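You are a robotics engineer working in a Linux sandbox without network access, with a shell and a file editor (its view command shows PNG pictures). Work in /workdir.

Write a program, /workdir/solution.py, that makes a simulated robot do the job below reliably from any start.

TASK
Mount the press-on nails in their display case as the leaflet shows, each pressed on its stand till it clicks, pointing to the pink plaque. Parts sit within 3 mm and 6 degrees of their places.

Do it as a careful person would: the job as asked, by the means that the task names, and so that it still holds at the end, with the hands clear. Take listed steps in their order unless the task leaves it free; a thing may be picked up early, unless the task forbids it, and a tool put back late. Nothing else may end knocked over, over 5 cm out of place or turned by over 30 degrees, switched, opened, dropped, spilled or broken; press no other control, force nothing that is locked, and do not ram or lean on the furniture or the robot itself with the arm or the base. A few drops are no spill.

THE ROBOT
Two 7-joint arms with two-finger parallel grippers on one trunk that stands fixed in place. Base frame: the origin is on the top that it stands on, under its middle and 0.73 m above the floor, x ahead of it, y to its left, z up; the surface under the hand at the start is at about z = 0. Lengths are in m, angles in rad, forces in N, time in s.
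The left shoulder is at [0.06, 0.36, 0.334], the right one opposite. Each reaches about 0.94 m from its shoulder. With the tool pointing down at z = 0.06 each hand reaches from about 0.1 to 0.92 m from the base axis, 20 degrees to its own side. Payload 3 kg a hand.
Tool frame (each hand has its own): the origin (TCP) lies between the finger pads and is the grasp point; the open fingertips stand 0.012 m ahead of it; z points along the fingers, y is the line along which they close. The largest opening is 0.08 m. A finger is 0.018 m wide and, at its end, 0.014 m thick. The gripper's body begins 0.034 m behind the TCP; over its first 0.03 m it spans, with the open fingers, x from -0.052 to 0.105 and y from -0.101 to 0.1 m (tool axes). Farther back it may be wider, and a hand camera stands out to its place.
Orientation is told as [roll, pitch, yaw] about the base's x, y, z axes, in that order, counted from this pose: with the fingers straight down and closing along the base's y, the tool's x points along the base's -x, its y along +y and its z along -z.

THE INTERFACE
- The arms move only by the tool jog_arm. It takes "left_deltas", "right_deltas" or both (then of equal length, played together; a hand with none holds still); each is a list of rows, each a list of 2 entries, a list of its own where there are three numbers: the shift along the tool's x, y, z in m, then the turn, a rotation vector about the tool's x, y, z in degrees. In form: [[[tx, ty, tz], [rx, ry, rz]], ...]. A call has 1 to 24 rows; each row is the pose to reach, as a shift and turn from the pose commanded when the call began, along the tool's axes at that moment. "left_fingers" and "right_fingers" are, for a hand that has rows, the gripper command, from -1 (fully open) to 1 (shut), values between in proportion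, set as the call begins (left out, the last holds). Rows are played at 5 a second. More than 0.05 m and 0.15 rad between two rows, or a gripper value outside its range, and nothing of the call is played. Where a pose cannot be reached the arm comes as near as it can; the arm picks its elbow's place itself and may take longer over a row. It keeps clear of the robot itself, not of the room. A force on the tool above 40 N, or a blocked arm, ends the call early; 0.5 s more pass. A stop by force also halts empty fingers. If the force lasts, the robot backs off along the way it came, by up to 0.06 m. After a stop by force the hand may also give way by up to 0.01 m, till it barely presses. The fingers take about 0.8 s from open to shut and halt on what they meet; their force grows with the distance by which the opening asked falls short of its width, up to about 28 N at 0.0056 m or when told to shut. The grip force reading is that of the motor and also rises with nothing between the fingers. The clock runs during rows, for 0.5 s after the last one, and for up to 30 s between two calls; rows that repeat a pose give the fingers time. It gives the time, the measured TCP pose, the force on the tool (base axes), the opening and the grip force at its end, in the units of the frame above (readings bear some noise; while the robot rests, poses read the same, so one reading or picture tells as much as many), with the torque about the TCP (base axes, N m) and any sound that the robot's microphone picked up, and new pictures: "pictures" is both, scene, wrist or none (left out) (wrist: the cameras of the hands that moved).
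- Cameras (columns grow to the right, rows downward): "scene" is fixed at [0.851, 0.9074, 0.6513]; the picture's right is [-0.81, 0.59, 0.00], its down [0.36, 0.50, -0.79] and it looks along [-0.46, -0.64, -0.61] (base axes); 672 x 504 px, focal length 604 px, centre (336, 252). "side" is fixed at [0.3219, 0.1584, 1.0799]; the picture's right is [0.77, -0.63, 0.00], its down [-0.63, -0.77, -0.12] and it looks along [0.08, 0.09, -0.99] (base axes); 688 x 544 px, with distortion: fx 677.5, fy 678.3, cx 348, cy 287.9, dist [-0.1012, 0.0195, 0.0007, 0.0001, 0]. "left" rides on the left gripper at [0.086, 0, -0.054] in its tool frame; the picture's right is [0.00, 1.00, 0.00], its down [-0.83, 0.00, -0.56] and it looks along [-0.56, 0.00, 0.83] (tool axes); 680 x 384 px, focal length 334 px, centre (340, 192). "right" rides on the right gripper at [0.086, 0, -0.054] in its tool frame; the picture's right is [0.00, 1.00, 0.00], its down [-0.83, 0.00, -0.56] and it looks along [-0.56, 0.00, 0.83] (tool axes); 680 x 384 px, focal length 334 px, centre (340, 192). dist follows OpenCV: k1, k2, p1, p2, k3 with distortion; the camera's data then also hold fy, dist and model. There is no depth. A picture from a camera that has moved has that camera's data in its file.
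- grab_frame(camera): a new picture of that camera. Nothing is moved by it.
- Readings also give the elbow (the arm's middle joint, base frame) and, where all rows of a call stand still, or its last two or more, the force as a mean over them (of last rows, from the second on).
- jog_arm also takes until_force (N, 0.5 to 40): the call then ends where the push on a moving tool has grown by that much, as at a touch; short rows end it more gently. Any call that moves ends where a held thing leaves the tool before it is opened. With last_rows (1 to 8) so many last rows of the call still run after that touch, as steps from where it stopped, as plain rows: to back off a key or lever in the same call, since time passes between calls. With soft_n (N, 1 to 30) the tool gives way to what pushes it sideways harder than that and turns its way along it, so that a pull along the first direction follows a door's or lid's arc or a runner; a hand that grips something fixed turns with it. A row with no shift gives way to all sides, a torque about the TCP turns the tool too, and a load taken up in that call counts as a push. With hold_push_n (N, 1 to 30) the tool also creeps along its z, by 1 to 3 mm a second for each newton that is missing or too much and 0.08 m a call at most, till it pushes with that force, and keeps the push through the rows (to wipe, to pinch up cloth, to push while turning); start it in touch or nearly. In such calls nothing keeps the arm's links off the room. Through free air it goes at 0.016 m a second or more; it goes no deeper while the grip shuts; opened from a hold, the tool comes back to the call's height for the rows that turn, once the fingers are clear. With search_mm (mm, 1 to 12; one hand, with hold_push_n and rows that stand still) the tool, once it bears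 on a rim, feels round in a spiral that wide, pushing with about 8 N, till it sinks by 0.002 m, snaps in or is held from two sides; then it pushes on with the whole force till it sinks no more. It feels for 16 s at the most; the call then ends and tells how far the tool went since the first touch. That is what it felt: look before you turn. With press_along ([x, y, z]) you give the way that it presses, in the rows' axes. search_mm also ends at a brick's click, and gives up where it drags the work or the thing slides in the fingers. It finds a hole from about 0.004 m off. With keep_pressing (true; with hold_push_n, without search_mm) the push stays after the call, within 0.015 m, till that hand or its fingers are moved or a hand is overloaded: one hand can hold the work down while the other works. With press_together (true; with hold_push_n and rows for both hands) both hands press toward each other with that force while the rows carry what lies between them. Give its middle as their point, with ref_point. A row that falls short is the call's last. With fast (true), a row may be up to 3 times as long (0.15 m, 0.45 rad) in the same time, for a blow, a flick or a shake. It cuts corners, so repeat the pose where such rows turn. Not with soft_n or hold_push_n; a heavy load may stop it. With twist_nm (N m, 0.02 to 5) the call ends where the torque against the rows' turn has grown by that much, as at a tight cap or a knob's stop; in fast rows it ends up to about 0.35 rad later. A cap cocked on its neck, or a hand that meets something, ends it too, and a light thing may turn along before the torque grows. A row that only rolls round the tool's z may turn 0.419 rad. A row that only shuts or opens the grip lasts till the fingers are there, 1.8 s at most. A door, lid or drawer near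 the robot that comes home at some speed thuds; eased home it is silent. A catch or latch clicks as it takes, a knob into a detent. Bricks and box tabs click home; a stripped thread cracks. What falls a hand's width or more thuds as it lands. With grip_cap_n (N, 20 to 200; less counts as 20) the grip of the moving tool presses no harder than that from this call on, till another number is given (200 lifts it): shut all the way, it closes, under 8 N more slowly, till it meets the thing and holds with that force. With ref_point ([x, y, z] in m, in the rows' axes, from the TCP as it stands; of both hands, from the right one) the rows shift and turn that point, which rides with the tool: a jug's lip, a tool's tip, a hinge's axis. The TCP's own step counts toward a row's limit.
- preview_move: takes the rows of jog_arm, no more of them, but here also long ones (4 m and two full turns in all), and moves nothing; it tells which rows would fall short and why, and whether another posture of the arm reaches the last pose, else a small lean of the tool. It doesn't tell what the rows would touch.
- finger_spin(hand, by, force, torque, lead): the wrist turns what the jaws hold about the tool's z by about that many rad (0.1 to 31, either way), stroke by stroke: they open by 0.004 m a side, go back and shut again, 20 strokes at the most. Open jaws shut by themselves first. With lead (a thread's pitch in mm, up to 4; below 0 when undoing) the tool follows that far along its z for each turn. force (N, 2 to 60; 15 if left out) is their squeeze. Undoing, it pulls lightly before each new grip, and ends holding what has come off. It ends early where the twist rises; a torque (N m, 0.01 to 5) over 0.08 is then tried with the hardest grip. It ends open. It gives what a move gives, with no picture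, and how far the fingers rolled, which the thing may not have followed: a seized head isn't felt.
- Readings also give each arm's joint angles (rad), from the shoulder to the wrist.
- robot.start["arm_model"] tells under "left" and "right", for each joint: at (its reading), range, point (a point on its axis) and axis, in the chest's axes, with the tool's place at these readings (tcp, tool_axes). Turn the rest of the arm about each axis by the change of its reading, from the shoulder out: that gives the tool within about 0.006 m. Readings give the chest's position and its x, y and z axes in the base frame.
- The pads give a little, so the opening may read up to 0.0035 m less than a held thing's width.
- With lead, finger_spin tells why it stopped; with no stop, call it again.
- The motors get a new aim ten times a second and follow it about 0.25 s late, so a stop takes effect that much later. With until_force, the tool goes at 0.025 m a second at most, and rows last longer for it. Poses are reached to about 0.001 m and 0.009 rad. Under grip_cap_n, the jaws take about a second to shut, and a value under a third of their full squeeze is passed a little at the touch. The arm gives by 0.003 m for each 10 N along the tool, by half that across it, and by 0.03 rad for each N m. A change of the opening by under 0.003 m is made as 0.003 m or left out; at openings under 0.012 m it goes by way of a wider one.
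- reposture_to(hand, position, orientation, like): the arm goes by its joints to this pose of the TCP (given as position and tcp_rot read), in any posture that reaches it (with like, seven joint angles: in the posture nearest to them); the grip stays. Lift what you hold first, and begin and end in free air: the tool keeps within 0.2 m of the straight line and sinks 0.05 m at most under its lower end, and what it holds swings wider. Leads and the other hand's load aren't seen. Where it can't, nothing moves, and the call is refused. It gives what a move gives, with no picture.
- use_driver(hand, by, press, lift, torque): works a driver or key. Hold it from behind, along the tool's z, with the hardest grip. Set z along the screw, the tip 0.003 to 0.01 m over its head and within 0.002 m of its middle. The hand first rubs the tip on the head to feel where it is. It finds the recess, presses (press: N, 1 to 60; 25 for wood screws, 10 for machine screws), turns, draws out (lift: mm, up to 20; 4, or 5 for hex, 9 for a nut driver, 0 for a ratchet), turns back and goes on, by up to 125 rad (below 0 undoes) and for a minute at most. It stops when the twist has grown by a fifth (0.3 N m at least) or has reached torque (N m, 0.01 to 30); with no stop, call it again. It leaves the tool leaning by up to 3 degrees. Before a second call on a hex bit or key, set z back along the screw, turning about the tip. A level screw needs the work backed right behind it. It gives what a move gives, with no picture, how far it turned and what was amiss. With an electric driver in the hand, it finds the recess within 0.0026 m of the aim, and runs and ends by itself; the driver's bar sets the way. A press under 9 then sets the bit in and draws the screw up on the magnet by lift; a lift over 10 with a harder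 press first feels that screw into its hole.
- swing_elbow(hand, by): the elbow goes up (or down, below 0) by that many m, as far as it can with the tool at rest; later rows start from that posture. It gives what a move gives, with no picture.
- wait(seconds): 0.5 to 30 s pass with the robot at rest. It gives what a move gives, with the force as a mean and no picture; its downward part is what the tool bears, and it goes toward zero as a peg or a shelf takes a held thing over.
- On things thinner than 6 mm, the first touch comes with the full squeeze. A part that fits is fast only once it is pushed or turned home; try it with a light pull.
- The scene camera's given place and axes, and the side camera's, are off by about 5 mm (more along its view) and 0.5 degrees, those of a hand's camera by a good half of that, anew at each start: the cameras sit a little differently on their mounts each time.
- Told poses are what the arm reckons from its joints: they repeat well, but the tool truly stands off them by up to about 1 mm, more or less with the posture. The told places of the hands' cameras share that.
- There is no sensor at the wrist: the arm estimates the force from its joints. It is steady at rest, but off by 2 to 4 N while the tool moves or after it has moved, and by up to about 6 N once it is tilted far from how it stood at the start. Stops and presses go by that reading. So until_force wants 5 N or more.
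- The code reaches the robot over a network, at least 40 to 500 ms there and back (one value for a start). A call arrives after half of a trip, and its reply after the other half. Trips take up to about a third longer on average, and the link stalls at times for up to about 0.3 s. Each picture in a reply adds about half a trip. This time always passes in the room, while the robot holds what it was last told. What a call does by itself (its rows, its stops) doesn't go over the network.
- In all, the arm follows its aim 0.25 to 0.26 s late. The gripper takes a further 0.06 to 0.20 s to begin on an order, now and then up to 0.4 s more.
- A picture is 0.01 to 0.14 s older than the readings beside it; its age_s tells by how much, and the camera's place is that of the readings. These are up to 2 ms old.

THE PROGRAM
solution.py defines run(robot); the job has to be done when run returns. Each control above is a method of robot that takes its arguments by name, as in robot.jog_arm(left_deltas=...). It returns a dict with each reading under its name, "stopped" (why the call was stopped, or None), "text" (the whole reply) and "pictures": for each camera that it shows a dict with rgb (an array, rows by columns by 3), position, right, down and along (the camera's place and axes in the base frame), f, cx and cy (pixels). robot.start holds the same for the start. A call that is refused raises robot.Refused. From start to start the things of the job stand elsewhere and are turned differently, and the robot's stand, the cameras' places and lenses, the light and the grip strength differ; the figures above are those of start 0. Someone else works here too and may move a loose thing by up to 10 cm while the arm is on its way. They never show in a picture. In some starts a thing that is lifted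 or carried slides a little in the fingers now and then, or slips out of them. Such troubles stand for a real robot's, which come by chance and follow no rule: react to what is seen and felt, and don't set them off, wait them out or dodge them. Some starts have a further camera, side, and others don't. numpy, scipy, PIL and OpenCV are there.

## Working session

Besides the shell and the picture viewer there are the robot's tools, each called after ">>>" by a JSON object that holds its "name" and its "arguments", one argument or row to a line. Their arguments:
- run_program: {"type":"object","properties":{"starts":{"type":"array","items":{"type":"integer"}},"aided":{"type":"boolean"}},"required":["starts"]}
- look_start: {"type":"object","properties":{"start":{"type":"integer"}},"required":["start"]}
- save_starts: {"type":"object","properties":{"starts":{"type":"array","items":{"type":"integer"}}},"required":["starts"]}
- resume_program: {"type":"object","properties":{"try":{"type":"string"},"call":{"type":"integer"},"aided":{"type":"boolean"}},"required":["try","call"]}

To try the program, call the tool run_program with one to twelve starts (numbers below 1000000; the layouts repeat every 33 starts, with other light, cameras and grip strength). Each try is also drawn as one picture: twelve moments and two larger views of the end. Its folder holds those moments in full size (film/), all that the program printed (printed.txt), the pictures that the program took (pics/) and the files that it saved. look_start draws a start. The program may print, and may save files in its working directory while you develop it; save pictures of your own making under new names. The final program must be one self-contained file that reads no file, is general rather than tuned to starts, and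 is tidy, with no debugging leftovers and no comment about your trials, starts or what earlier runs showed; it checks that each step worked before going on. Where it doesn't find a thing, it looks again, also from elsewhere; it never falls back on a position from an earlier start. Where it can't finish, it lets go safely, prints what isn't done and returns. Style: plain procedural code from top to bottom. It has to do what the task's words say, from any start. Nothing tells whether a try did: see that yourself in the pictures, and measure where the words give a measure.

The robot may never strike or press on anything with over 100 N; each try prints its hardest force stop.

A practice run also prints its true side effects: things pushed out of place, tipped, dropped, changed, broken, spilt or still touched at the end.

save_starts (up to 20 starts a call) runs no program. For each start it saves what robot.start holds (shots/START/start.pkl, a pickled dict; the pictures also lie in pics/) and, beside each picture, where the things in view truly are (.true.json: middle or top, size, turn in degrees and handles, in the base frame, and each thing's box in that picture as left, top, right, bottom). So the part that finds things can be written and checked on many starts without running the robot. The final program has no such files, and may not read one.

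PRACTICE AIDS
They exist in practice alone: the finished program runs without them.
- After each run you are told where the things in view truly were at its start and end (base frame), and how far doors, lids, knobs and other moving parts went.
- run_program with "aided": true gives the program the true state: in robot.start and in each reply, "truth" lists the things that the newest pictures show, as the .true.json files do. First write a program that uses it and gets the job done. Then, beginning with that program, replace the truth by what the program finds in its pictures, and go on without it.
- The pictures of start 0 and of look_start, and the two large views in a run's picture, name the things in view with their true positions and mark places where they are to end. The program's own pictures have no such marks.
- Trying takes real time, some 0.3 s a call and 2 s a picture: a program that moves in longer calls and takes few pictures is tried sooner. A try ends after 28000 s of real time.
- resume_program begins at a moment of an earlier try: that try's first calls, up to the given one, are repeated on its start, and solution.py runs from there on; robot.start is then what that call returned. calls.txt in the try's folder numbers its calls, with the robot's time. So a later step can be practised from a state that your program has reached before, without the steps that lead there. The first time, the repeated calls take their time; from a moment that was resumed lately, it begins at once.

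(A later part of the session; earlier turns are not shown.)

>>> {"name": "run_program", "arguments": {
  "starts": [33,34,35,36,37,38,39,40,41,42,43,44],
  "aided": true
}}

```text
start 33: the program ran to its end; ended at 107 s after 63 calls; force stops 0; side effects: none; picture: runs/023_start33/film.png
truly, at the start (base frame, m): nail display base middle [0.269, 0.308, 0.011], turned -54.0 degrees; nail stand middle [0.462, 0.322, 0.023], turned -122.0 degrees; nail stand middle [0.359, 0.427, 0.023], turned 34.0 degrees; nail stand middle [0.542, 0.377, 0.023], turned -155.0 degrees; nail stand middle [0.61, 0.488, 0.023], turned 155.0 degrees; nail stand middle [0.391, 0.106, 0.023], turned -98.0 degrees; clear cover middle [0.47, 0.231, 0.034], turned -138.0 degrees; red nail tip middle [0.136, 0.153, 0.03], turned -137.0 degrees; blue nail tip middle [0.029, 0.176, 0.03], turned -137.0 degrees; white nail tip middle [0.09, 0.229, 0.03], turned 43.0 degrees; purple nail tip middle [0.107, 0.12, 0.03], turned 43.0 degrees; green nail tip middle [0.059, 0.204, 0.031], turned -137.0 degrees; leaflet middle [0.703, 0.091, 0.133], turned -146.0 degrees
truly, at the end (base frame, m): nail display base middle [0.269, 0.308, 0.011], turned -54.0 degrees; nail stand middle [0.462, 0.322, 0.023], turned -122.0 degrees; nail stand middle [0.359, 0.427, 0.023], turned 34.0 degrees; nail stand middle [0.542, 0.377, 0.023], turned -155.0 degrees; nail stand middle [0.61, 0.488, 0.023], turned 155.0 degrees; nail stand middle [0.391, 0.106, 0.023], turned -98.0 degrees; clear cover middle [0.47, 0.231, 0.034], turned -138.0 degrees; red nail tip middle [0.136, 0.153, 0.03], turned -137.0 degrees; blue nail tip middle [0.029, 0.176, 0.03], turned -137.0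 degrees; white nail tip middle [0.09, 0.229, 0.03], turned 43.0 degrees; purple nail tip middle [0.107, 0.12, 0.03], turned 43.0 degrees; green nail tip middle [0.059, 0.204, 0.031], turned -137.0 degrees; leaflet middle [0.703, 0.091, 0.133], turned -146.0 degrees; nail polish bottle middle [0.265, -0.4, 0.037], turned -149.0 degrees; nail polish bottle middle [0.209, -0.506, 0.037], turned -128.0 degrees; nail drying block middle [0.094, 0.166, 0.016], turned -137.0 degrees
re r0.2 bl r1.8 wh linf pu r1.0 gr linf st l1.1 st l0.0 ba l4.0 ba r0.1 co l0.0

start 34: the program ran to its end; ended at 120 s after 71 calls; force stops 0; side effects: none; picture: runs/023_start34/film.png
truly, at the start (base frame, m): nail display base middle [0.343, 0.293, 0.011], turned -135.0 degrees; nail stand middle [0.569, 0.359, 0.023], turned 43.0 degrees; nail stand middle [0.592, 0.489, 0.023], turned -49.0 degrees; nail stand middle [0.454, 0.512, 0.023], turned -73.0 degrees; nail stand middle [0.436, 0.111, 0.023], turned -7.0 degrees; nail stand middle [0.32, 0.375, 0.023], turned 130.0 degrees; clear cover middle [0.403, 0.217, 0.034], turned 45.0 degrees; red nail tip middle [0.302, 0.08, 0.03], turned -124.0 degrees; blue nail tip middle [0.192, 0.08, 0.03], turned -124.0 degrees; white nail tip middle [0.241, 0.144, 0.03], turned 56.0 degrees; purple nail tip middle [0.28, 0.042, 0.03], turned 56.0 degrees; green nail tip middle [0.215, 0.113, 0.031], turned -124.0 degrees; leaflet middle [0.594, -0.018, 0.133], turned -136.0 degrees; nail drying block middle [0.258, 0.084, 0.016], turned -124.0 degrees
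truly, at the end (base frame, m): nail display base middle [0.343, 0.293, 0.011], turned -135.0 degrees; nail stand middle [0.569, 0.359, 0.023], turned 43.0 degrees; nail stand middle [0.592, 0.489, 0.023], turned -49.0 degrees; nail stand middle [0.454, 0.512, 0.023], turned -73.0 degrees; nail stand middle [0.436, 0.111, 0.023], turned -7.0 degrees; nail stand middle [0.32, 0.375, 0.023], turned 130.0 degrees; clear cover middle [0.403, 0.217, 0.034], turned 45.0 degrees; red nail tip middle [0.302, 0.08, 0.03], turned -124.0 degrees; blue nail tip middle [0.192, 0.08, 0.03], turned -124.0 degrees; white nail tip middle [0.241, 0.144, 0.03], turned 56.0 degrees; purple nail tip middle [0.28, 0.042, 0.03], turned 56.0 degrees; green nail tip middle [0.215, 0.113, 0.031], turned -124.0 degrees; nail drying block middle [0.258, 0.084, 0.016], turned -124.0 degrees; leaflet middle [0.594, -0.018, 0.133], turned -136.0 degrees; nail polish bottle middle [0.265, -0.4, 0.037], turned -149.0 degrees; nail polish bottle middle [0.209, -0.506, 0.037], turned -128.0 degrees
re linf bl l0.4 wh r0.1 pu l0.4 gr r0.0 st l0.0 st l0.0 ba l0.8 ba r0.0 co l0.1

start 35: the program ran to its end; ended at 138 s after 71 calls; force stops 0; side effects: none; picture: runs/023_start35/film.png
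truly, at the start (base frame, m): nail display base middle [0.22, -0.239, 0.011], turned 171.0 degrees; nail stand middle [0.025, -0.202, 0.023], turned -105.0 degrees; nail stand middle [0.246, -0.047, 0.023], turned -117.0 degrees; nail stand middle [0.323, -0.148, 0.023], turned 166.0 degrees; nail stand middle [0.097, -0.132, 0.023], turned -11.0 degrees; nail stand middle [0.218, 0.028, 0.023], turned -59.0 degrees; clear cover middle [0.387, -0.061, 0.034], turned -64.0 degrees; red nail tip middle [0.393, -0.338, 0.03], turned -45.0 degrees; blue nail tip middle [0.373, -0.446, 0.03], turned -45.0 degrees; white nail tip middle [0.319, -0.387, 0.03], turned 135.0 degrees; purple nail tip middle [0.426, -0.367, 0.03], turned 135.0 degrees; green nail tip middle [0.345, -0.418, 0.031], turned -45.0 degrees; nail drying block middle [0.381, -0.381, 0.016], turned -45.0 degrees; leaflet middle [0.566, 0.097, 0.133], turned -50.0 degrees
truly, at the end (base frame, m): nail display base middle [0.22, -0.239, 0.011], turned 171.0 degrees; nail stand middle [0.025, -0.202, 0.023], turned -105.0 degrees; nail stand middle [0.246, -0.047, 0.023], turned -117.0 degrees; nail stand middle [0.323, -0.148, 0.023], turned 166.0 degrees; nail stand middle [0.097, -0.132, 0.023], turned -11.0 degrees; nail stand middle [0.218, 0.028, 0.023], turned -59.0 degrees; clear cover middle [0.387, -0.061, 0.034], turned -64.0 degrees; red nail tip middle [0.393, -0.338, 0.03], turned -45.0 degrees; blue nail tip middle [0.373, -0.446, 0.03], turned -45.0 degrees; white nail tip middle [0.319, -0.387, 0.03], turned 135.0 degrees; purple nail tip middle [0.426, -0.367, 0.03], turned 135.0 degrees; green nail tip middle [0.345, -0.418, 0.031], turned -45.0 degrees; leaflet middle [0.566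, 0.097, 0.133], turned -50.0 degrees; nail drying block middle [0.381, -0.381, 0.016], turned -45.0 degrees; nail polish bottle middle [0.3, 0.484, 0.037], turned -41.0 degrees; nail polish bottle middle [0.194, 0.541, 0.037], turned -37.0 degrees
re r0.1 bl r0.3 wh r1.8 pu r0.2 gr r0.9 st l2.1 st l0.0 ba l0.0 ba l0.2 co r0.0

start 36: the program ran to its end; ended at 122 s after 62 calls; force stops 0; side effects: none; picture: runs/023_start36/film.png
truly, at the start (base frame, m): nail display base middle [0.263, 0.443, 0.011], turned 43.0 degrees; nail stand middle [0.625, 0.204, 0.023], turned 169.0 degrees; nail stand middle [0.48, 0.279, 0.023], turned 24.0 degrees; nail stand middle [0.586, 0.389, 0.023], turned -71.0 degrees; nail stand middle [0.537, 0.266, 0.023], turned -172.0 degrees; nail stand middle [0.42, -0.014, 0.023], turned 147.0 degrees; clear cover middle [0.265, 0.145, 0.034], turned 146.0 degrees; red nail tip middle [0.265, -0.063, 0.03], turned -151.0 degrees; blue nail tip middle [0.167, -0.014, 0.03], turned -151.0 degrees; white nail tip middle [0.239, 0.021, 0.03], turned 29.0 degrees; purple nail tip middle [0.228, -0.087, 0.03], turned 29.0 degrees; green nail tip middle [0.202, 0.005, 0.031], turned -151.0 degrees; leaflet middle [0.649, 0.005, 0.133], turned -136.0 degrees; nail polish bottle middle [0.944, 0.159, 0.037], turned -131.0 degrees
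truly, at the end (base frame, m): nail display base middle [0.263, 0.443, 0.011], turned 43.0 degrees; nail stand middle [0.625, 0.204, 0.023], turned 169.0 degrees; nail stand middle [0.48, 0.279, 0.023], turned 24.0 degrees; nail stand middle [0.586, 0.389, 0.023], turned -71.0 degrees; nail stand middle [0.537, 0.266, 0.023], turned -172.0 degrees; nail stand middle [0.42, -0.014, 0.023], turned 147.0 degrees; clear cover middle [0.265, 0.145, 0.034], turned 146.0 degrees; red nail tip middle [0.265, -0.063, 0.03], turned -151.0 degrees; blue nail tip middle [0.167, -0.014, 0.03], turned -151.0 degrees; white nail tip middle [0.239, 0.021, 0.03], turned 29.0 degrees; purple nail tip middle [0.228, -0.087, 0.03], turned 29.0 degrees; green nail tip middle [0.202, 0.005, 0.031], turned -151.0 degrees; nail drying block middle [0.227, -0.04, 0.016], turned -151.0 degrees; nail polish bottle middle [0.23, -0.506, 0.037], turned -149.0 degrees; leaflet middle [0.649, 0.005, 0.133], turned -136.0 degrees; nail polish bottle middle [0.173, -0.612, 0.037], turned -128.0 degrees
re l0.0 bl l0.3 wh l0.5 pu l0.0 gr l0.1 st l0.0 st l0.0 ba linf ba l1.7 co l0.5

start 37: the program ran to its end; ended at 119 s after 57 calls; force stops 0; side effects: none; picture: runs/023_start37/film.png
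truly, at the start (base frame, m): nail display base middle [0.256, 0.371, 0.011], turned -159.0 degrees; nail stand middle [0.59, 0.503, 0.023], turned 64.0 degrees; nail stand middle [0.448, 0.463, 0.023], turned 168.0 degrees; nail stand middle [0.397, 0.274, 0.023], turned -176.0 degrees; nail stand middle [0.374, 0.538, 0.023], turned 99.0 degrees; nail stand middle [0.466, 0.353, 0.023], turned -157.0 degrees; clear cover middle [0.538, 0.247, 0.034], turned 25.0 degrees; red nail tip middle [0.141, 0.185, 0.03], turned -103.0 degrees; blue nail tip middle [0.04, 0.145, 0.03], turned -103.0 degrees; white nail tip middle [0.061, 0.222, 0.03], turned 77.0 degrees; purple nail tip middle [0.135, 0.141, 0.03], turned 77.0 degrees; green nail tip middle [0.049, 0.184, 0.031], turned -103.0 degrees; leaflet middle [0.696, 0.098, 0.133], turned -139.0 degrees
truly, at the end (base frame, m): nail display base middle [0.256, 0.371, 0.011], turned -159.0 degrees; nail stand middle [0.59, 0.503, 0.023], turned 64.0 degrees; nail stand middle [0.448, 0.463, 0.023], turned 168.0 degrees; nail stand middle [0.397, 0.274, 0.023], turned -176.0 degrees; nail stand middle [0.374, 0.538, 0.023], turned 99.0 degrees; nail stand middle [0.466, 0.353, 0.023], turned -157.0 degrees; clear cover middle [0.538, 0.247, 0.034], turned 25.0 degrees; red nail tip middle [0.141, 0.185, 0.03], turned -103.0 degrees; blue nail tip middle [0.04, 0.145, 0.03], turned -103.0 degrees; white nail tip middle [0.061, 0.222, 0.03], turned 77.0 degrees; purple nail tip middle [0.135, 0.141, 0.03], turned 77.0 degrees; green nail tip middle [0.049, 0.184, 0.031], turned -103.0 degrees; leaflet middle [0.696, 0.098, 0.133], turned -139.0 degrees
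re r0.1 bl l4.4 wh linf pu r0.3 gr linf st l0.0 st l0.3 ba l1.1 ba linf co l0.0

start 38: the program ran to its end; ended at 114 s after 67 calls; force stops 0; side effects: none; picture: runs/023_start38/film.png
truly, at the start (base frame, m): nail display base middle [0.29, 0.327, 0.011], turned 79.0 degrees; nail stand middle [0.479, 0.4, 0.023], turned -66.0 degrees; nail stand middle [0.556, 0.316, 0.023], turned -55.0 degrees; nail stand middle [0.51, 0.464, 0.023], turned -155.0 degrees; nail stand middle [0.63, 0.248, 0.023], turned 124.0 degrees; nail stand middle [0.626, 0.382, 0.023], turned -57.0 degrees; clear cover middle [0.47, 0.208, 0.034], turned 179.0 degrees; red nail tip middle [0.195, 0.055, 0.03], turned -155.0 degrees; blue nail tip middle [0.101, 0.11, 0.03], turned -155.0 degrees; white nail tip middle [0.175, 0.141, 0.03], turned 25.0 degrees; purple nail tip middle [0.157, 0.033, 0.03], turned 25.0 degrees; green nail tip middle [0.137, 0.127, 0.031], turned -155.0 degrees; leaflet middle [0.655, -0.022, 0.133], turned -125.0 degrees
truly, at the end (base frame, m): nail display base middle [0.29, 0.327, 0.011], turned 79.0 degrees; nail stand middle [0.479, 0.4, 0.023], turned -66.0 degrees; nail stand middle [0.556, 0.316, 0.023], turned -55.0 degrees; nail stand middle [0.51, 0.464, 0.023], turned -155.0 degrees; nail stand middle [0.63, 0.248, 0.023], turned 124.0 degrees; nail stand middle [0.626, 0.382, 0.023], turned -57.0 degrees; clear cover middle [0.47, 0.208, 0.034], turned 179.0 degrees; red nail tip middle [0.195, 0.055, 0.03], turned -155.0 degrees; blue nail tip middle [0.101, 0.11, 0.03], turned -155.0 degrees; white nail tip middle [0.175, 0.141, 0.03], turned 25.0 degrees; purple nail tip middle [0.157, 0.033,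 0.03], turned 25.0 degrees; green nail tip middle [0.137, 0.127, 0.031], turned -155.0 degrees; leaflet middle [0.655, -0.022, 0.133], turned -125.0 degrees; nail polish bottle middle [0.265, -0.47, 0.037], turned -149.0 degrees; nail drying block middle [0.159, 0.08, 0.016], turned -155.0 degrees; nail polish bottle middle [0.209, -0.576, 0.037], turned -128.0 degrees
re l0.1 bl r1.1 wh r0.0 pu linf gr r0.3 st l0.0 st l0.4 ba r0.0 ba r0.3 co l0.0

start 39: the program ran to its end; ended at 111 s after 66 calls; force stops 0; side effects: none; picture: runs/023_start39/film.png
truly, at the start (base frame, m): nail display base middle [0.305, 0.26, 0.011], turned 169.0 degrees; nail stand middle [0.61, 0.282, 0.023], turned 106.0 degrees; nail stand middle [0.541, 0.522, 0.023], turned 57.0 degrees; nail stand middle [0.511, 0.25, 0.023], turned -122.0 degrees; nail stand middle [0.55, 0.413, 0.023], turned 163.0 degrees; nail stand middle [0.468, 0.329, 0.023], turned -163.0 degrees; clear cover middle [0.442, 0.072, 0.034], turned 72.0 degrees; red nail tip middle [0.197, 0.075, 0.03], turned -152.0 degrees; blue nail tip middle [0.101, 0.126, 0.03], turned -152.0 degrees; white nail tip middle [0.173, 0.16, 0.03], turned 28.0 degrees; purple nail tip middle [0.16, 0.051, 0.03], turned 28.0 degrees; green nail tip middle [0.136, 0.144, 0.031], turned -152.0 degrees; leaflet middle [0.676, -0.018, 0.133], turned -130.0 degrees
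truly, at the end (base frame, m): nail display base middle [0.305, 0.26, 0.011], turned 169.0 degrees; nail stand middle [0.61, 0.282, 0.023], turned 106.0 degrees; nail stand middle [0.541, 0.522, 0.023], turned 57.0 degrees; nail stand middle [0.511, 0.25, 0.023], turned -122.0 degrees; nail stand middle [0.55, 0.413, 0.023], turned 163.0 degrees; nail stand middle [0.468, 0.329, 0.023], turned -163.0 degrees; clear cover middle [0.442, 0.072, 0.034], turned 72.0 degrees; red nail tip middle [0.197, 0.075, 0.03], turned -152.0 degrees; blue nail tip middle [0.101, 0.126, 0.03], turned -152.0 degrees; white nail tip middle [0.173, 0.16, 0.03], turned 28.0 degrees; purple nail tip middle [0.16, 0.051, 0.03], turned 28.0 degrees; green nail tip middle [0.136, 0.144, 0.031], turned -152.0 degrees; leaflet middle [0.676, -0.018, 0.133], turned -130.0 degrees; nail drying block middle [0.16, 0.098, 0.016], turned -152.0 degrees; nail polish bottle middle [0.265, -0.47, 0.037], turned -149.0 degrees; nail polish bottle middle [0.209, -0.576, 0.037], turned -128.0 degrees
re l0.2 bl r0.6 wh r0.0 pu linf gr r0.2 st l0.0 st l0.0 ba l0.0 ba r0.1 co l0.0

start 40: the program ran to its end; ended at 118 s after 61 calls; force stops 0; side effects: none; picture: runs/023_start40/film.png
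truly, at the start (base frame, m): nail display base middle [0.325, 0.171, 0.011], turned -135.0 degrees; nail stand middle [0.449, 0.081, 0.023], turned 114.0 degrees; nail stand middle [0.273, 0.378, 0.023], turned 35.0 degrees; nail stand middle [0.311, 0.024, 0.023], turned 9.0 degrees; nail stand middle [0.248, 0.221, 0.023], turned 1.0 degrees; nail stand middle [0.238, 0.325, 0.023], turned -152.0 degrees; clear cover middle [0.486, 0.208, 0.034], turned -137.0 degrees; red nail tip middle [0.223, -0.046, 0.03], turned -124.0 degrees; blue nail tip middle [0.114, -0.047, 0.03], turned -124.0 degrees; white nail tip middle [0.162, 0.017, 0.03], turned 56.0 degrees; purple nail tip middle [0.201, -0.085, 0.03], turned 56.0 degrees; green nail tip middle [0.136, -0.014, 0.031], turned -124.0 degrees; leaflet middle [0.627, -0.02, 0.133], turned -134.0 degrees
truly, at the end (base frame, m): nail display base middle [0.325, 0.171, 0.011], turned -135.0 degrees; nail stand middle [0.449, 0.081, 0.023], turned 114.0 degrees; nail stand middle [0.273, 0.378, 0.023], turned 35.0 degrees; nail stand middle [0.311, 0.024, 0.023], turned 9.0 degrees; nail stand middle [0.248, 0.221, 0.023], turned 1.0 degrees; nail stand middle [0.238, 0.325, 0.023], turned -152.0 degrees; clear cover middle [0.486, 0.208, 0.034], turned -137.0 degrees; red nail tip middle [0.223, -0.046, 0.03], turned -124.0 degrees; blue nail tip middle [0.114, -0.047, 0.03], turned -124.0 degrees; white nail tip middle [0.162, 0.017, 0.03], turned 56.0 degrees; purple nail tip middle [0.201, -0.085, 0.03], turned 56.0 degrees; green nail tip middle [0.136, -0.014, 0.031], turned -124.0 degrees; leaflet middle [0.627, -0.02, 0.133], turned -134.0 degrees; nail polish bottle middle [0.194, -0.541, 0.037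], turned -149.0 degrees; nail drying block middle [0.179, -0.043, 0.016], turned -124.0 degrees
re l0.0 bl linf wh l0.4 pu l0.0 gr l0.5 st l0.0 st r0.0 ba l0.8 ba l0.1 co l0.0

start 41: the program ran to its end; ended at 106 s after 67 calls; force stops 0; side effects: none; picture: runs/023_start41/film.png
truly, at the start (base frame, m): nail display base middle [0.36, -0.245, 0.011], turned 134.0 degrees; nail stand middle [0.182, -0.271, 0.023], turned -33.0 degrees; nail stand middle [0.114, -0.247, 0.023], turned 135.0 degrees; nail stand middle [0.34, -0.408, 0.023], turned -157.0 degrees; nail stand middle [0.274, -0.302, 0.023], turned 112.0 degrees; nail stand middle [0.438, -0.08, 0.023], turned -60.0 degrees; clear cover middle [0.427, -0.158, 0.034], turned -44.0 degrees; red nail tip middle [0.565, -0.339, 0.03], turned -36.0 degrees; blue nail tip middle [0.563, -0.449, 0.03], turned -36.0 degrees; white nail tip middle [0.5, -0.399, 0.03], turned 144.0 degrees; purple nail tip middle [0.603, -0.362, 0.03], turned 144.0 degrees; green nail tip middle [0.531, -0.425, 0.031], turned -36.0 degrees; leaflet middle [0.588, 0.096, 0.133], turned -42.0 degrees; nail drying block middle [0.561, -0.383, 0.016], turned -36.0 degrees
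truly, at the end (base frame, m): nail display base middle [0.36, -0.245, 0.011], turned 134.0 degrees; nail stand middle [0.182, -0.271, 0.023], turned -33.0 degrees; nail stand middle [0.114, -0.247, 0.023], turned 135.0 degrees; nail stand middle [0.34, -0.408, 0.023], turned -157.0 degrees; nail stand middle [0.274, -0.302, 0.023], turned 112.0 degrees; nail stand middle [0.438, -0.08, 0.023], turned -60.0 degrees; clear cover middle [0.427, -0.158, 0.034], turned -44.0 degrees; red nail tip middle [0.565, -0.339, 0.03], turned -36.0 degrees; blue nail tip middle [0.563, -0.449, 0.03], turned -36.0 degrees; white nail tip middle [0.5, -0.399, 0.03], turned 144.0 degrees; purple nail tip middle [0.603, -0.362, 0.03], turned 144.0 degrees; green nail tip middle [0.531, -0.425, 0.031], turned -36.0 degrees; nail drying block middle [0.561, -0.383, 0.016], turned -36.0 degrees; leaflet middle [0.588, 0.096, 0.133], turned -42.0 degrees; nail polish bottle middle [0.371, 0.414, 0.037], turned -41.0 degrees; nail polish bottle middle [0.265, 0.47, 0.037], turned -37.0 degrees
re r0.0 bl r0.0 wh r0.0 pu r0.0 gr r0.0 st l0.9 the left arm refuses the posture st l0.4 ba r0.4 ba r0.3 co r0.0

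start 42: the program ran to its end; ended at 131 s after 66 calls; force stops 0; side effects: none; picture: runs/023_start42/film.png
truly, at the start (base frame, m): nail display base middle [0.325, -0.249, 0.011], turned -44.0 degrees; nail stand middle [0.233, -0.089, 0.023], turned 157.0 degrees; nail stand middle [0.079, -0.046, 0.023], turned -63.0 degrees; nail stand middle [0.293, -0.423, 0.023], turned -162.0 degrees; nail stand middle [0.384, -0.191, 0.023], turned 81.0 degrees; nail stand middle [0.352, -0.106, 0.023], turned 143.0 degrees; clear cover middle [0.153, -0.266, 0.034], turned -56.0 degrees; red nail tip middle [0.504, -0.326, 0.03], turned -43.0 degrees; blue nail tip middle [0.487, -0.434, 0.03], turned -43.0 degrees; white nail tip middle [0.431, -0.377, 0.03], turned 137.0 degrees; purple nail tip middle [0.538, -0.353, 0.03], turned 137.0 degrees; green nail tip middle [0.458, -0.407, 0.031], turned -43.0 degrees; leaflet middle [0.65, -0.076, 0.133], turned -44.0 degrees; nail drying block middle [0.494, -0.369, 0.016], turned -43.0 degrees; nail polish bottle middle [1.036, -0.301, 0.037], turned -59.0 degrees
truly, at the end (base frame, m): nail display base middle [0.325, -0.249, 0.011], turned -44.0 degrees; nail stand middle [0.233, -0.089, 0.023], turned 157.0 degrees; nail stand middle [0.079, -0.046, 0.023], turned -63.0 degrees; nail stand middle [0.293, -0.423, 0.023], turned -162.0 degrees; nail stand middle [0.384, -0.191, 0.023], turned 81.0 degrees; nail stand middle [0.352, -0.106, 0.023], turned 143.0 degrees; clear cover middle [0.153, -0.266, 0.034], turned -56.0 degrees; red nail tip middle [0.504, -0.326, 0.03], turned -43.0 degrees; blue nail tip middle [0.487, -0.434, 0.03], turned -43.0 degrees; white nail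 tip middle [0.431, -0.377, 0.03], turned 137.0 degrees; purple nail tip middle [0.538, -0.353, 0.03], turned 137.0 degrees; green nail tip middle [0.458, -0.407, 0.031], turned -43.0 degrees; nail drying block middle [0.494, -0.369, 0.016], turned -43.0 degrees; nail polish bottle middle [0.371, 0.414, 0.037], turned -41.0 degrees; leaflet middle [0.65, -0.076, 0.133], turned -44.0 degrees; skin lotion bottle middle [0.209, 0.576, 0.07], turned -59.0 degrees
re r0.0 bl r0.0 wh r0.2 pu r0.0 gr r0.0 st r0.1 st r0.3 ba l0.0 ba r0.4 co linf

start 43: the program ran to its end; ended at 103 s after 62 calls; force stops 0; side effects: none; picture: runs/023_start43/film.png
truly, at the start (base frame, m): nail display base middle [0.335, 0.227, 0.011], turned -142.0 degrees; nail stand middle [0.38, 0.43, 0.023], turned -101.0 degrees; nail stand middle [0.422, 0.347, 0.023], turned 30.0 degrees; nail stand middle [0.538, 0.453, 0.023], turned 38.0 degrees; nail stand middle [0.589, 0.326, 0.023], turned -153.0 degrees; nail stand middle [0.484, 0.084, 0.023], turned -94.0 degrees; clear cover middle [0.63, 0.277, 0.034], turned -132.0 degrees; red nail tip middle [0.301, -0.035, 0.03], turned -120.0 degrees; blue nail tip middle [0.192, -0.043, 0.03], turned -120.0 degrees; white nail tip middle [0.236, 0.024, 0.03], turned 60.0 degrees; purple nail tip middle [0.282, -0.075, 0.03], turned 60.0 degrees; green nail tip middle [0.212, -0.009, 0.031], turned -120.0 degrees; leaflet middle [0.591, -0.036, 0.133], turned -144.0 degrees; nail drying block middle [0.257, -0.035, 0.016], turned -120.0 degrees
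truly, at the end (base frame, m): nail display base middle [0.335, 0.227, 0.011], turned -142.0 degrees; nail stand middle [0.38, 0.43, 0.023], turned -101.0 degrees; nail stand middle [0.422, 0.347, 0.023], turned 30.0 degrees; nail stand middle [0.538, 0.453, 0.023], turned 38.0 degrees; nail stand middle [0.589, 0.326, 0.023], turned -153.0 degrees; nail stand middle [0.484, 0.084, 0.023], turned -94.0 degrees; clear cover middle [0.63, 0.277, 0.034], turned -132.0 degrees; red nail tip middle [0.301, -0.035, 0.03], turned -120.0 degrees; blue nail tip middle [0.192, -0.043, 0.03], turned -120.0 degrees; white nail tip middle [0.236, 0.024, 0.03], turned 60.0 degrees; purple nail tip middle [0.282, -0.075, 0.03], turned 60.0 degrees; green nail tip middle [0.212, -0.009, 0.031], turned -120.0 degrees; nail drying block middle [0.257, -0.035, 0.016], turned -120.0 degrees; leaflet middle [0.591, -0.036, 0.133], turned -144.0 degrees
re l0.0 bl l0.0 wh l0.1 pu l0.0 gr l0.0 st l0.1 st l0.5 ba l0.0 ba r0.0 co linf

start 44: the program ran to its end; ended at 116 s after 69 calls; force stops 0; side effects: none; picture: runs/023_start44/film.png
truly, at the start (base frame, m): nail display base middle [0.232, -0.148, 0.011], turned -77.0 degrees; nail stand middle [0.293, -0.415, 0.023], turned -27.0 degrees; nail stand middle [0.331, 0.018, 0.023], turned 30.0 degrees; nail stand middle [0.439, -0.096, 0.023], turned 106.0 degrees; nail stand middle [0.379, -0.309, 0.023], turned 164.0 degrees; nail stand middle [0.388, -0.24, 0.023], turned 121.0 degrees; clear cover middle [0.552, -0.237, 0.034], turned -43.0 degrees; red nail tip middle [0.46, -0.396, 0.03], turned -61.0 degrees; blue nail tip middle [0.412, -0.494, 0.03], turned -61.0 degrees; white nail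 tip middle [0.376, -0.423, 0.03], turned 119.0 degrees; purple nail tip middle [0.485, -0.432, 0.03], turned 119.0 degrees; green nail tip middle [0.393, -0.459, 0.031], turned -61.0 degrees; leaflet middle [0.652, -0.049, 0.133], turned -40.0 degrees; nail drying block middle [0.438, -0.434, 0.016], turned -61.0 degrees
truly, at the end (base frame, m): nail display base middle [0.232, -0.148, 0.011], turned -77.0 degrees; nail stand middle [0.293, -0.415, 0.023], turned -27.0 degrees; nail stand middle [0.331, 0.018, 0.023], turned 30.0 degrees; nail stand middle [0.439, -0.096, 0.023], turned 106.0 degrees; nail stand middle [0.379, -0.309, 0.023], turned 164.0 degrees; nail stand middle [0.388, -0.24, 0.023], turned 121.0 degrees; clear cover middle [0.552, -0.237, 0.034], turned -43.0 degrees; red nail tip middle [0.46, -0.396, 0.03], turned -61.0 degrees; blue nail tip middle [0.412, -0.494, 0.03], turned -61.0 degrees; white nail tip middle [0.376, -0.423, 0.03], turned 119.0 degrees; purple nail tip middle [0.485, -0.432, 0.03], turned 119.0 degrees; green nail tip middle [0.393, -0.459, 0.031], turned -61.0 degrees; leaflet middle [0.652, -0.049, 0.133], turned -40.0 degrees; nail drying block middle [0.438, -0.434, 0.016], turned -61.0 degrees; nail polish bottle middle [0.371, 0.414, 0.037], turned -41.0 degrees; nail polish bottle middle [0.265, 0.47, 0.037], turned -37.0 degrees
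re r0.1 bl r0.1 wh r0.2 pu r0.0 gr r0.1 st r0.5 st r0.2 ba r0.0 ba l0.0 co r0.0
```

```bash
cd /workdir; ls; ls src dev; cat src/a_arm.py
```

```text
dev
pics
runs
shots
solution.py
src
start0
dev:
a.png
b.png
build.py
dbg.py
exp2.py
exp_nail.py
exp_survey.py
fake.py
k1.py
k2.py
k3.py
kin.py
lay.png
lay.py
leafs.py
lib0.py
lib1.py
m0.png
m12.png
m18.png
m24.png
m30.png
m6.png
mont.py
mont2.py
ortho.py
ov.py
pa.py
pole.py
probe.py
s0.png
s12.png
s24.png
summ.py
summ.txt
tile.py
tri.py
zoom.py

src:
a_arm.py
b_move.py
c_look.py
import math

import cv2
import numpy as np
from scipy import ndimage, optimize
from scipy.sparse.csgraph import dijkstra
from scipy.spatial.transform import Rotation

# ---------------------------------------------------------------- the robot

SIDE = {"left": 1, "right": -1}
OTHER = {"left": "right", "right": "left"}
LOW = np.array([-2.862, -1.728, -2.862, 0.105, -2.862, -0.576, -3.648])
HIGH = np.array([2.862, 1.728, 2.862, 3.037, 2.862, 3.124, 2.077])
UPPER_ARM = np.array([0.0825, 0, 0.316])
FOREARM = np.array([-0.0825, 0, 0.384])
WRIST = np.array([-0.088, 0, 0.2072])
DOWNWARD = np.diag([-1.0, 1.0, -1.0])
UP = np.array([0.0, 0.0, 1.0])

# Balls that fill an arm: link, place in the link's axes, radius.
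ARM_BALLS = np.array(
    [[0, 0, 0.07, 0, 0.06], [0, 0, -0.07, 0, 0.06], [0, 0, 0, -0.08, 0.06], [1, 0, 0, 0.08, 0.065],
     [1, 0, 0, 0.16, 0.058], [2, -0.065, 0, -0.08, 0.058], [2, 0, 0.05, 0, 0.06], [2, 0, -0.05, 0, 0.06],
     [3, -0.05, 0, 0.06, 0.06], [3, -0.0825, 0, 0.12, 0.058], [3, -0.0825, 0, 0.18, 0.058],
     [4, 0, 0.06, -0.15, 0.04], [4, 0, 0.085, -0.08, 0.035], [4, 0, 0.08, 0, 0.05], [4, 0, 0, 0, 0.052],
     [5, -0.045, 0, 0, 0.048], [5, -0.088, 0, -0.035, 0.048], [5, -0.088, 0, 0.02, 0.048],
     [6, 0, 0, -0.125, 0.046], [6, 0, 0.06, -0.125, 0.032], [6, -0.034, 0, -0.052, 0.02],
     [6, -0.034, 0, -0.075, 0.02], [6, 0.05, 0, -0.09, 0.022], [6, 0.09, 0, -0.06, 0.025]]
    + [[6, 0, y, -0.072, 0.03] for y in np.linspace(-0.07, 0.07, 5)]
    + [[6, 0, y, -0.052, 0.018] for y in np.linspace(-0.083, 0.083, 7)])
# Balls that fill the arms' feet and the mast between them: place, radius.
TRUNK_BALLS = np.array(
    [[x, 0.36 * side, z, radius] for side in (1, -1) for x, z, radius in
     ((0.06, 0.03, 0.075), (0.06, 0.09, 0.068), (0.06, 0.16, 0.06), (0.06, 0.22, 0.06), (-0.02, 0.04, 0.09))]
    + [[0.02 - 0.2 * z, 0, z, 0.015] for z in np.arange(0.1, 1.1, 0.035)])

state = {}


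def turn(axis, angle):
    """Rotation matrices about a coordinate axis."""
    cos, sin = np.cos(angle), np.sin(angle)
    i, j = (axis + 1) % 3, (axis + 2) % 3
    matrix = np.zeros(np.shape(angle) + (3, 3))
    matrix[..., axis, axis] = 1
    matrix[..., i, i] = matrix[..., j, j] = cos
    matrix[..., j, i] = sin
    matrix[..., i, j] = -sin
    return matrix


def wrap(angle):
    return (angle + math.pi) % (2 * math.pi) - math.pi


def tool_axes(yaw, lean=0.0):
    """The tool's axes, pointing down; a positive lean raises the camera's side."""
    return turn(2, yaw) @ turn(1, lean) @ DOWNWARD


def shoulder(hand):
    return np.array([0.06, 0.36 * SIDE[hand], 0.334])


def link_frames(hand, joints):
    """Origin and axes of the seven links; the last is the tool."""
    axes = [np.eye(3)]
    for i in range(7):
        angle = joints[..., i]
        axes.append(axes[-1] @ (turn(1, angle) if i % 2 else turn(2, -SIDE[hand] * angle)))
    root = shoulder(hand) + 0 * axes[1][..., 0]
    elbow = root + axes[3] @ UPPER_ARM
    wrist = elbow + axes[4] @ FOREARM
    return list(zip([root, root, elbow, elbow, wrist, wrist, wrist + axes[6] @ WRIST], axes[1:]))


def postures(hand, place, axes):
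    """The joint angles that give this tool pose, for many angles of the last joint."""
    sign = -SIDE[hand]
    q7 = np.arange(LOW[6] + 0.03, HIGH[6], 0.05)
    sixth = axes @ turn(2, -sign * q7)
    span = place - sixth @ WRIST - shoulder(hand)
    a, b = np.linalg.norm(UPPER_ARM), np.linalg.norm(FOREARM)
    bend = math.atan2(UPPER_ARM[0], UPPER_ARM[2]) - math.atan2(FOREARM[0], FOREARM[2])
    with np.errstate(invalid="ignore"):
        q4 = bend + np.arccos(((span ** 2).sum(1) - a * a - b * b) / (2 * a * b))
        span4 = turn(1, -q4) @ UPPER_ARM + FOREARM
        span6 = np.einsum("nij,ni->nj", sixth, span)
        twist = np.arcsin(-span6[:, 1] / span4[:, 0])
    found = []
    for q5 in (twist, math.pi - twist):
        q6 = np.arctan2(span4[:, 0] * np.cos(q5), span4[:, 2]) - np.arctan2(span6[:, 0], span6[:, 2])
        third = sixth @ turn(1, -q6) @ turn(2, -q5) @ turn(1, -q4)
        for s in (1, -1):
            q1 = np.arctan2(s * third[:, 1, 2], s * third[:, 0, 2])
            q2 = s * np.arccos(np.clip(third[:, 2, 2], -1, 1))
            q3 = np.arctan2(s * third[:, 2, 1], -s * third[:, 2, 0])
            found.append(np.stack([sign * q1, q2, sign * q3, q4, sign * q5, q6, q7], 1))
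    middle = (LOW + HIGH) / 2
    joints = middle + wrap(np.concatenate(found) - middle)
    return joints[((joints > LOW) & (joints < HIGH)).all(1)]


def arm_balls(hand, joints):
    """Where the arm's balls are; the left arm mirrors the right one up to the hand."""
    centres = []
    for link, (origin, axes) in enumerate(link_frames(hand, joints)):
        own = ARM_BALLS[ARM_BALLS[:, 0] == link, 1:4] * (1, 1 if link == 6 else -SIDE[hand], 1)
        centres.append(origin[..., None, :] + own @ axes.swapaxes(-1, -2))
    return np.concatenate(centres, -2)


def gaps(centres, radii, others, other_radii):
    """For each posture, the smallest gap between two sets of balls."""
    squares = ((centres ** 2).sum(-1)[..., None] + (others ** 2).sum(-1)[..., None, :]
               - 2 * centres @ others.swapaxes(-1, -2))
    return (np.sqrt(np.abs(squares)) - radii[:, None] - other_radii).min((-1, -2))


def own_gap(hand, joints, other_joints):
    """For each posture, how far the arm stays from the rest of the robot."""
    centres, radii = arm_balls(hand, joints), ARM_BALLS[:, 4]
    others = np.vstack([TRUNK_BALLS[:, :3], arm_balls(OTHER[hand], other_joints)])
    return np.minimum(gaps(centres[:, 4:], radii[4:], others, np.r_[TRUNK_BALLS[:, 3], radii]),
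                      gaps(centres[:, 13:], radii[13:], centres[:, :5], radii[:5]))


def joints_of(hand):
    return np.array(state["reading"][hand + "_joint angles"])


def pose_of(hand):
    reading = state["reading"]
    axes = Rotation.from_euler("xyz", reading[hand + "_tcp_rot"]).as_matrix() @ DOWNWARD
    return np.array(reading[hand + "_position"]), axes


def width_of(hand):
    return state["reading"][hand + "_width"]
```

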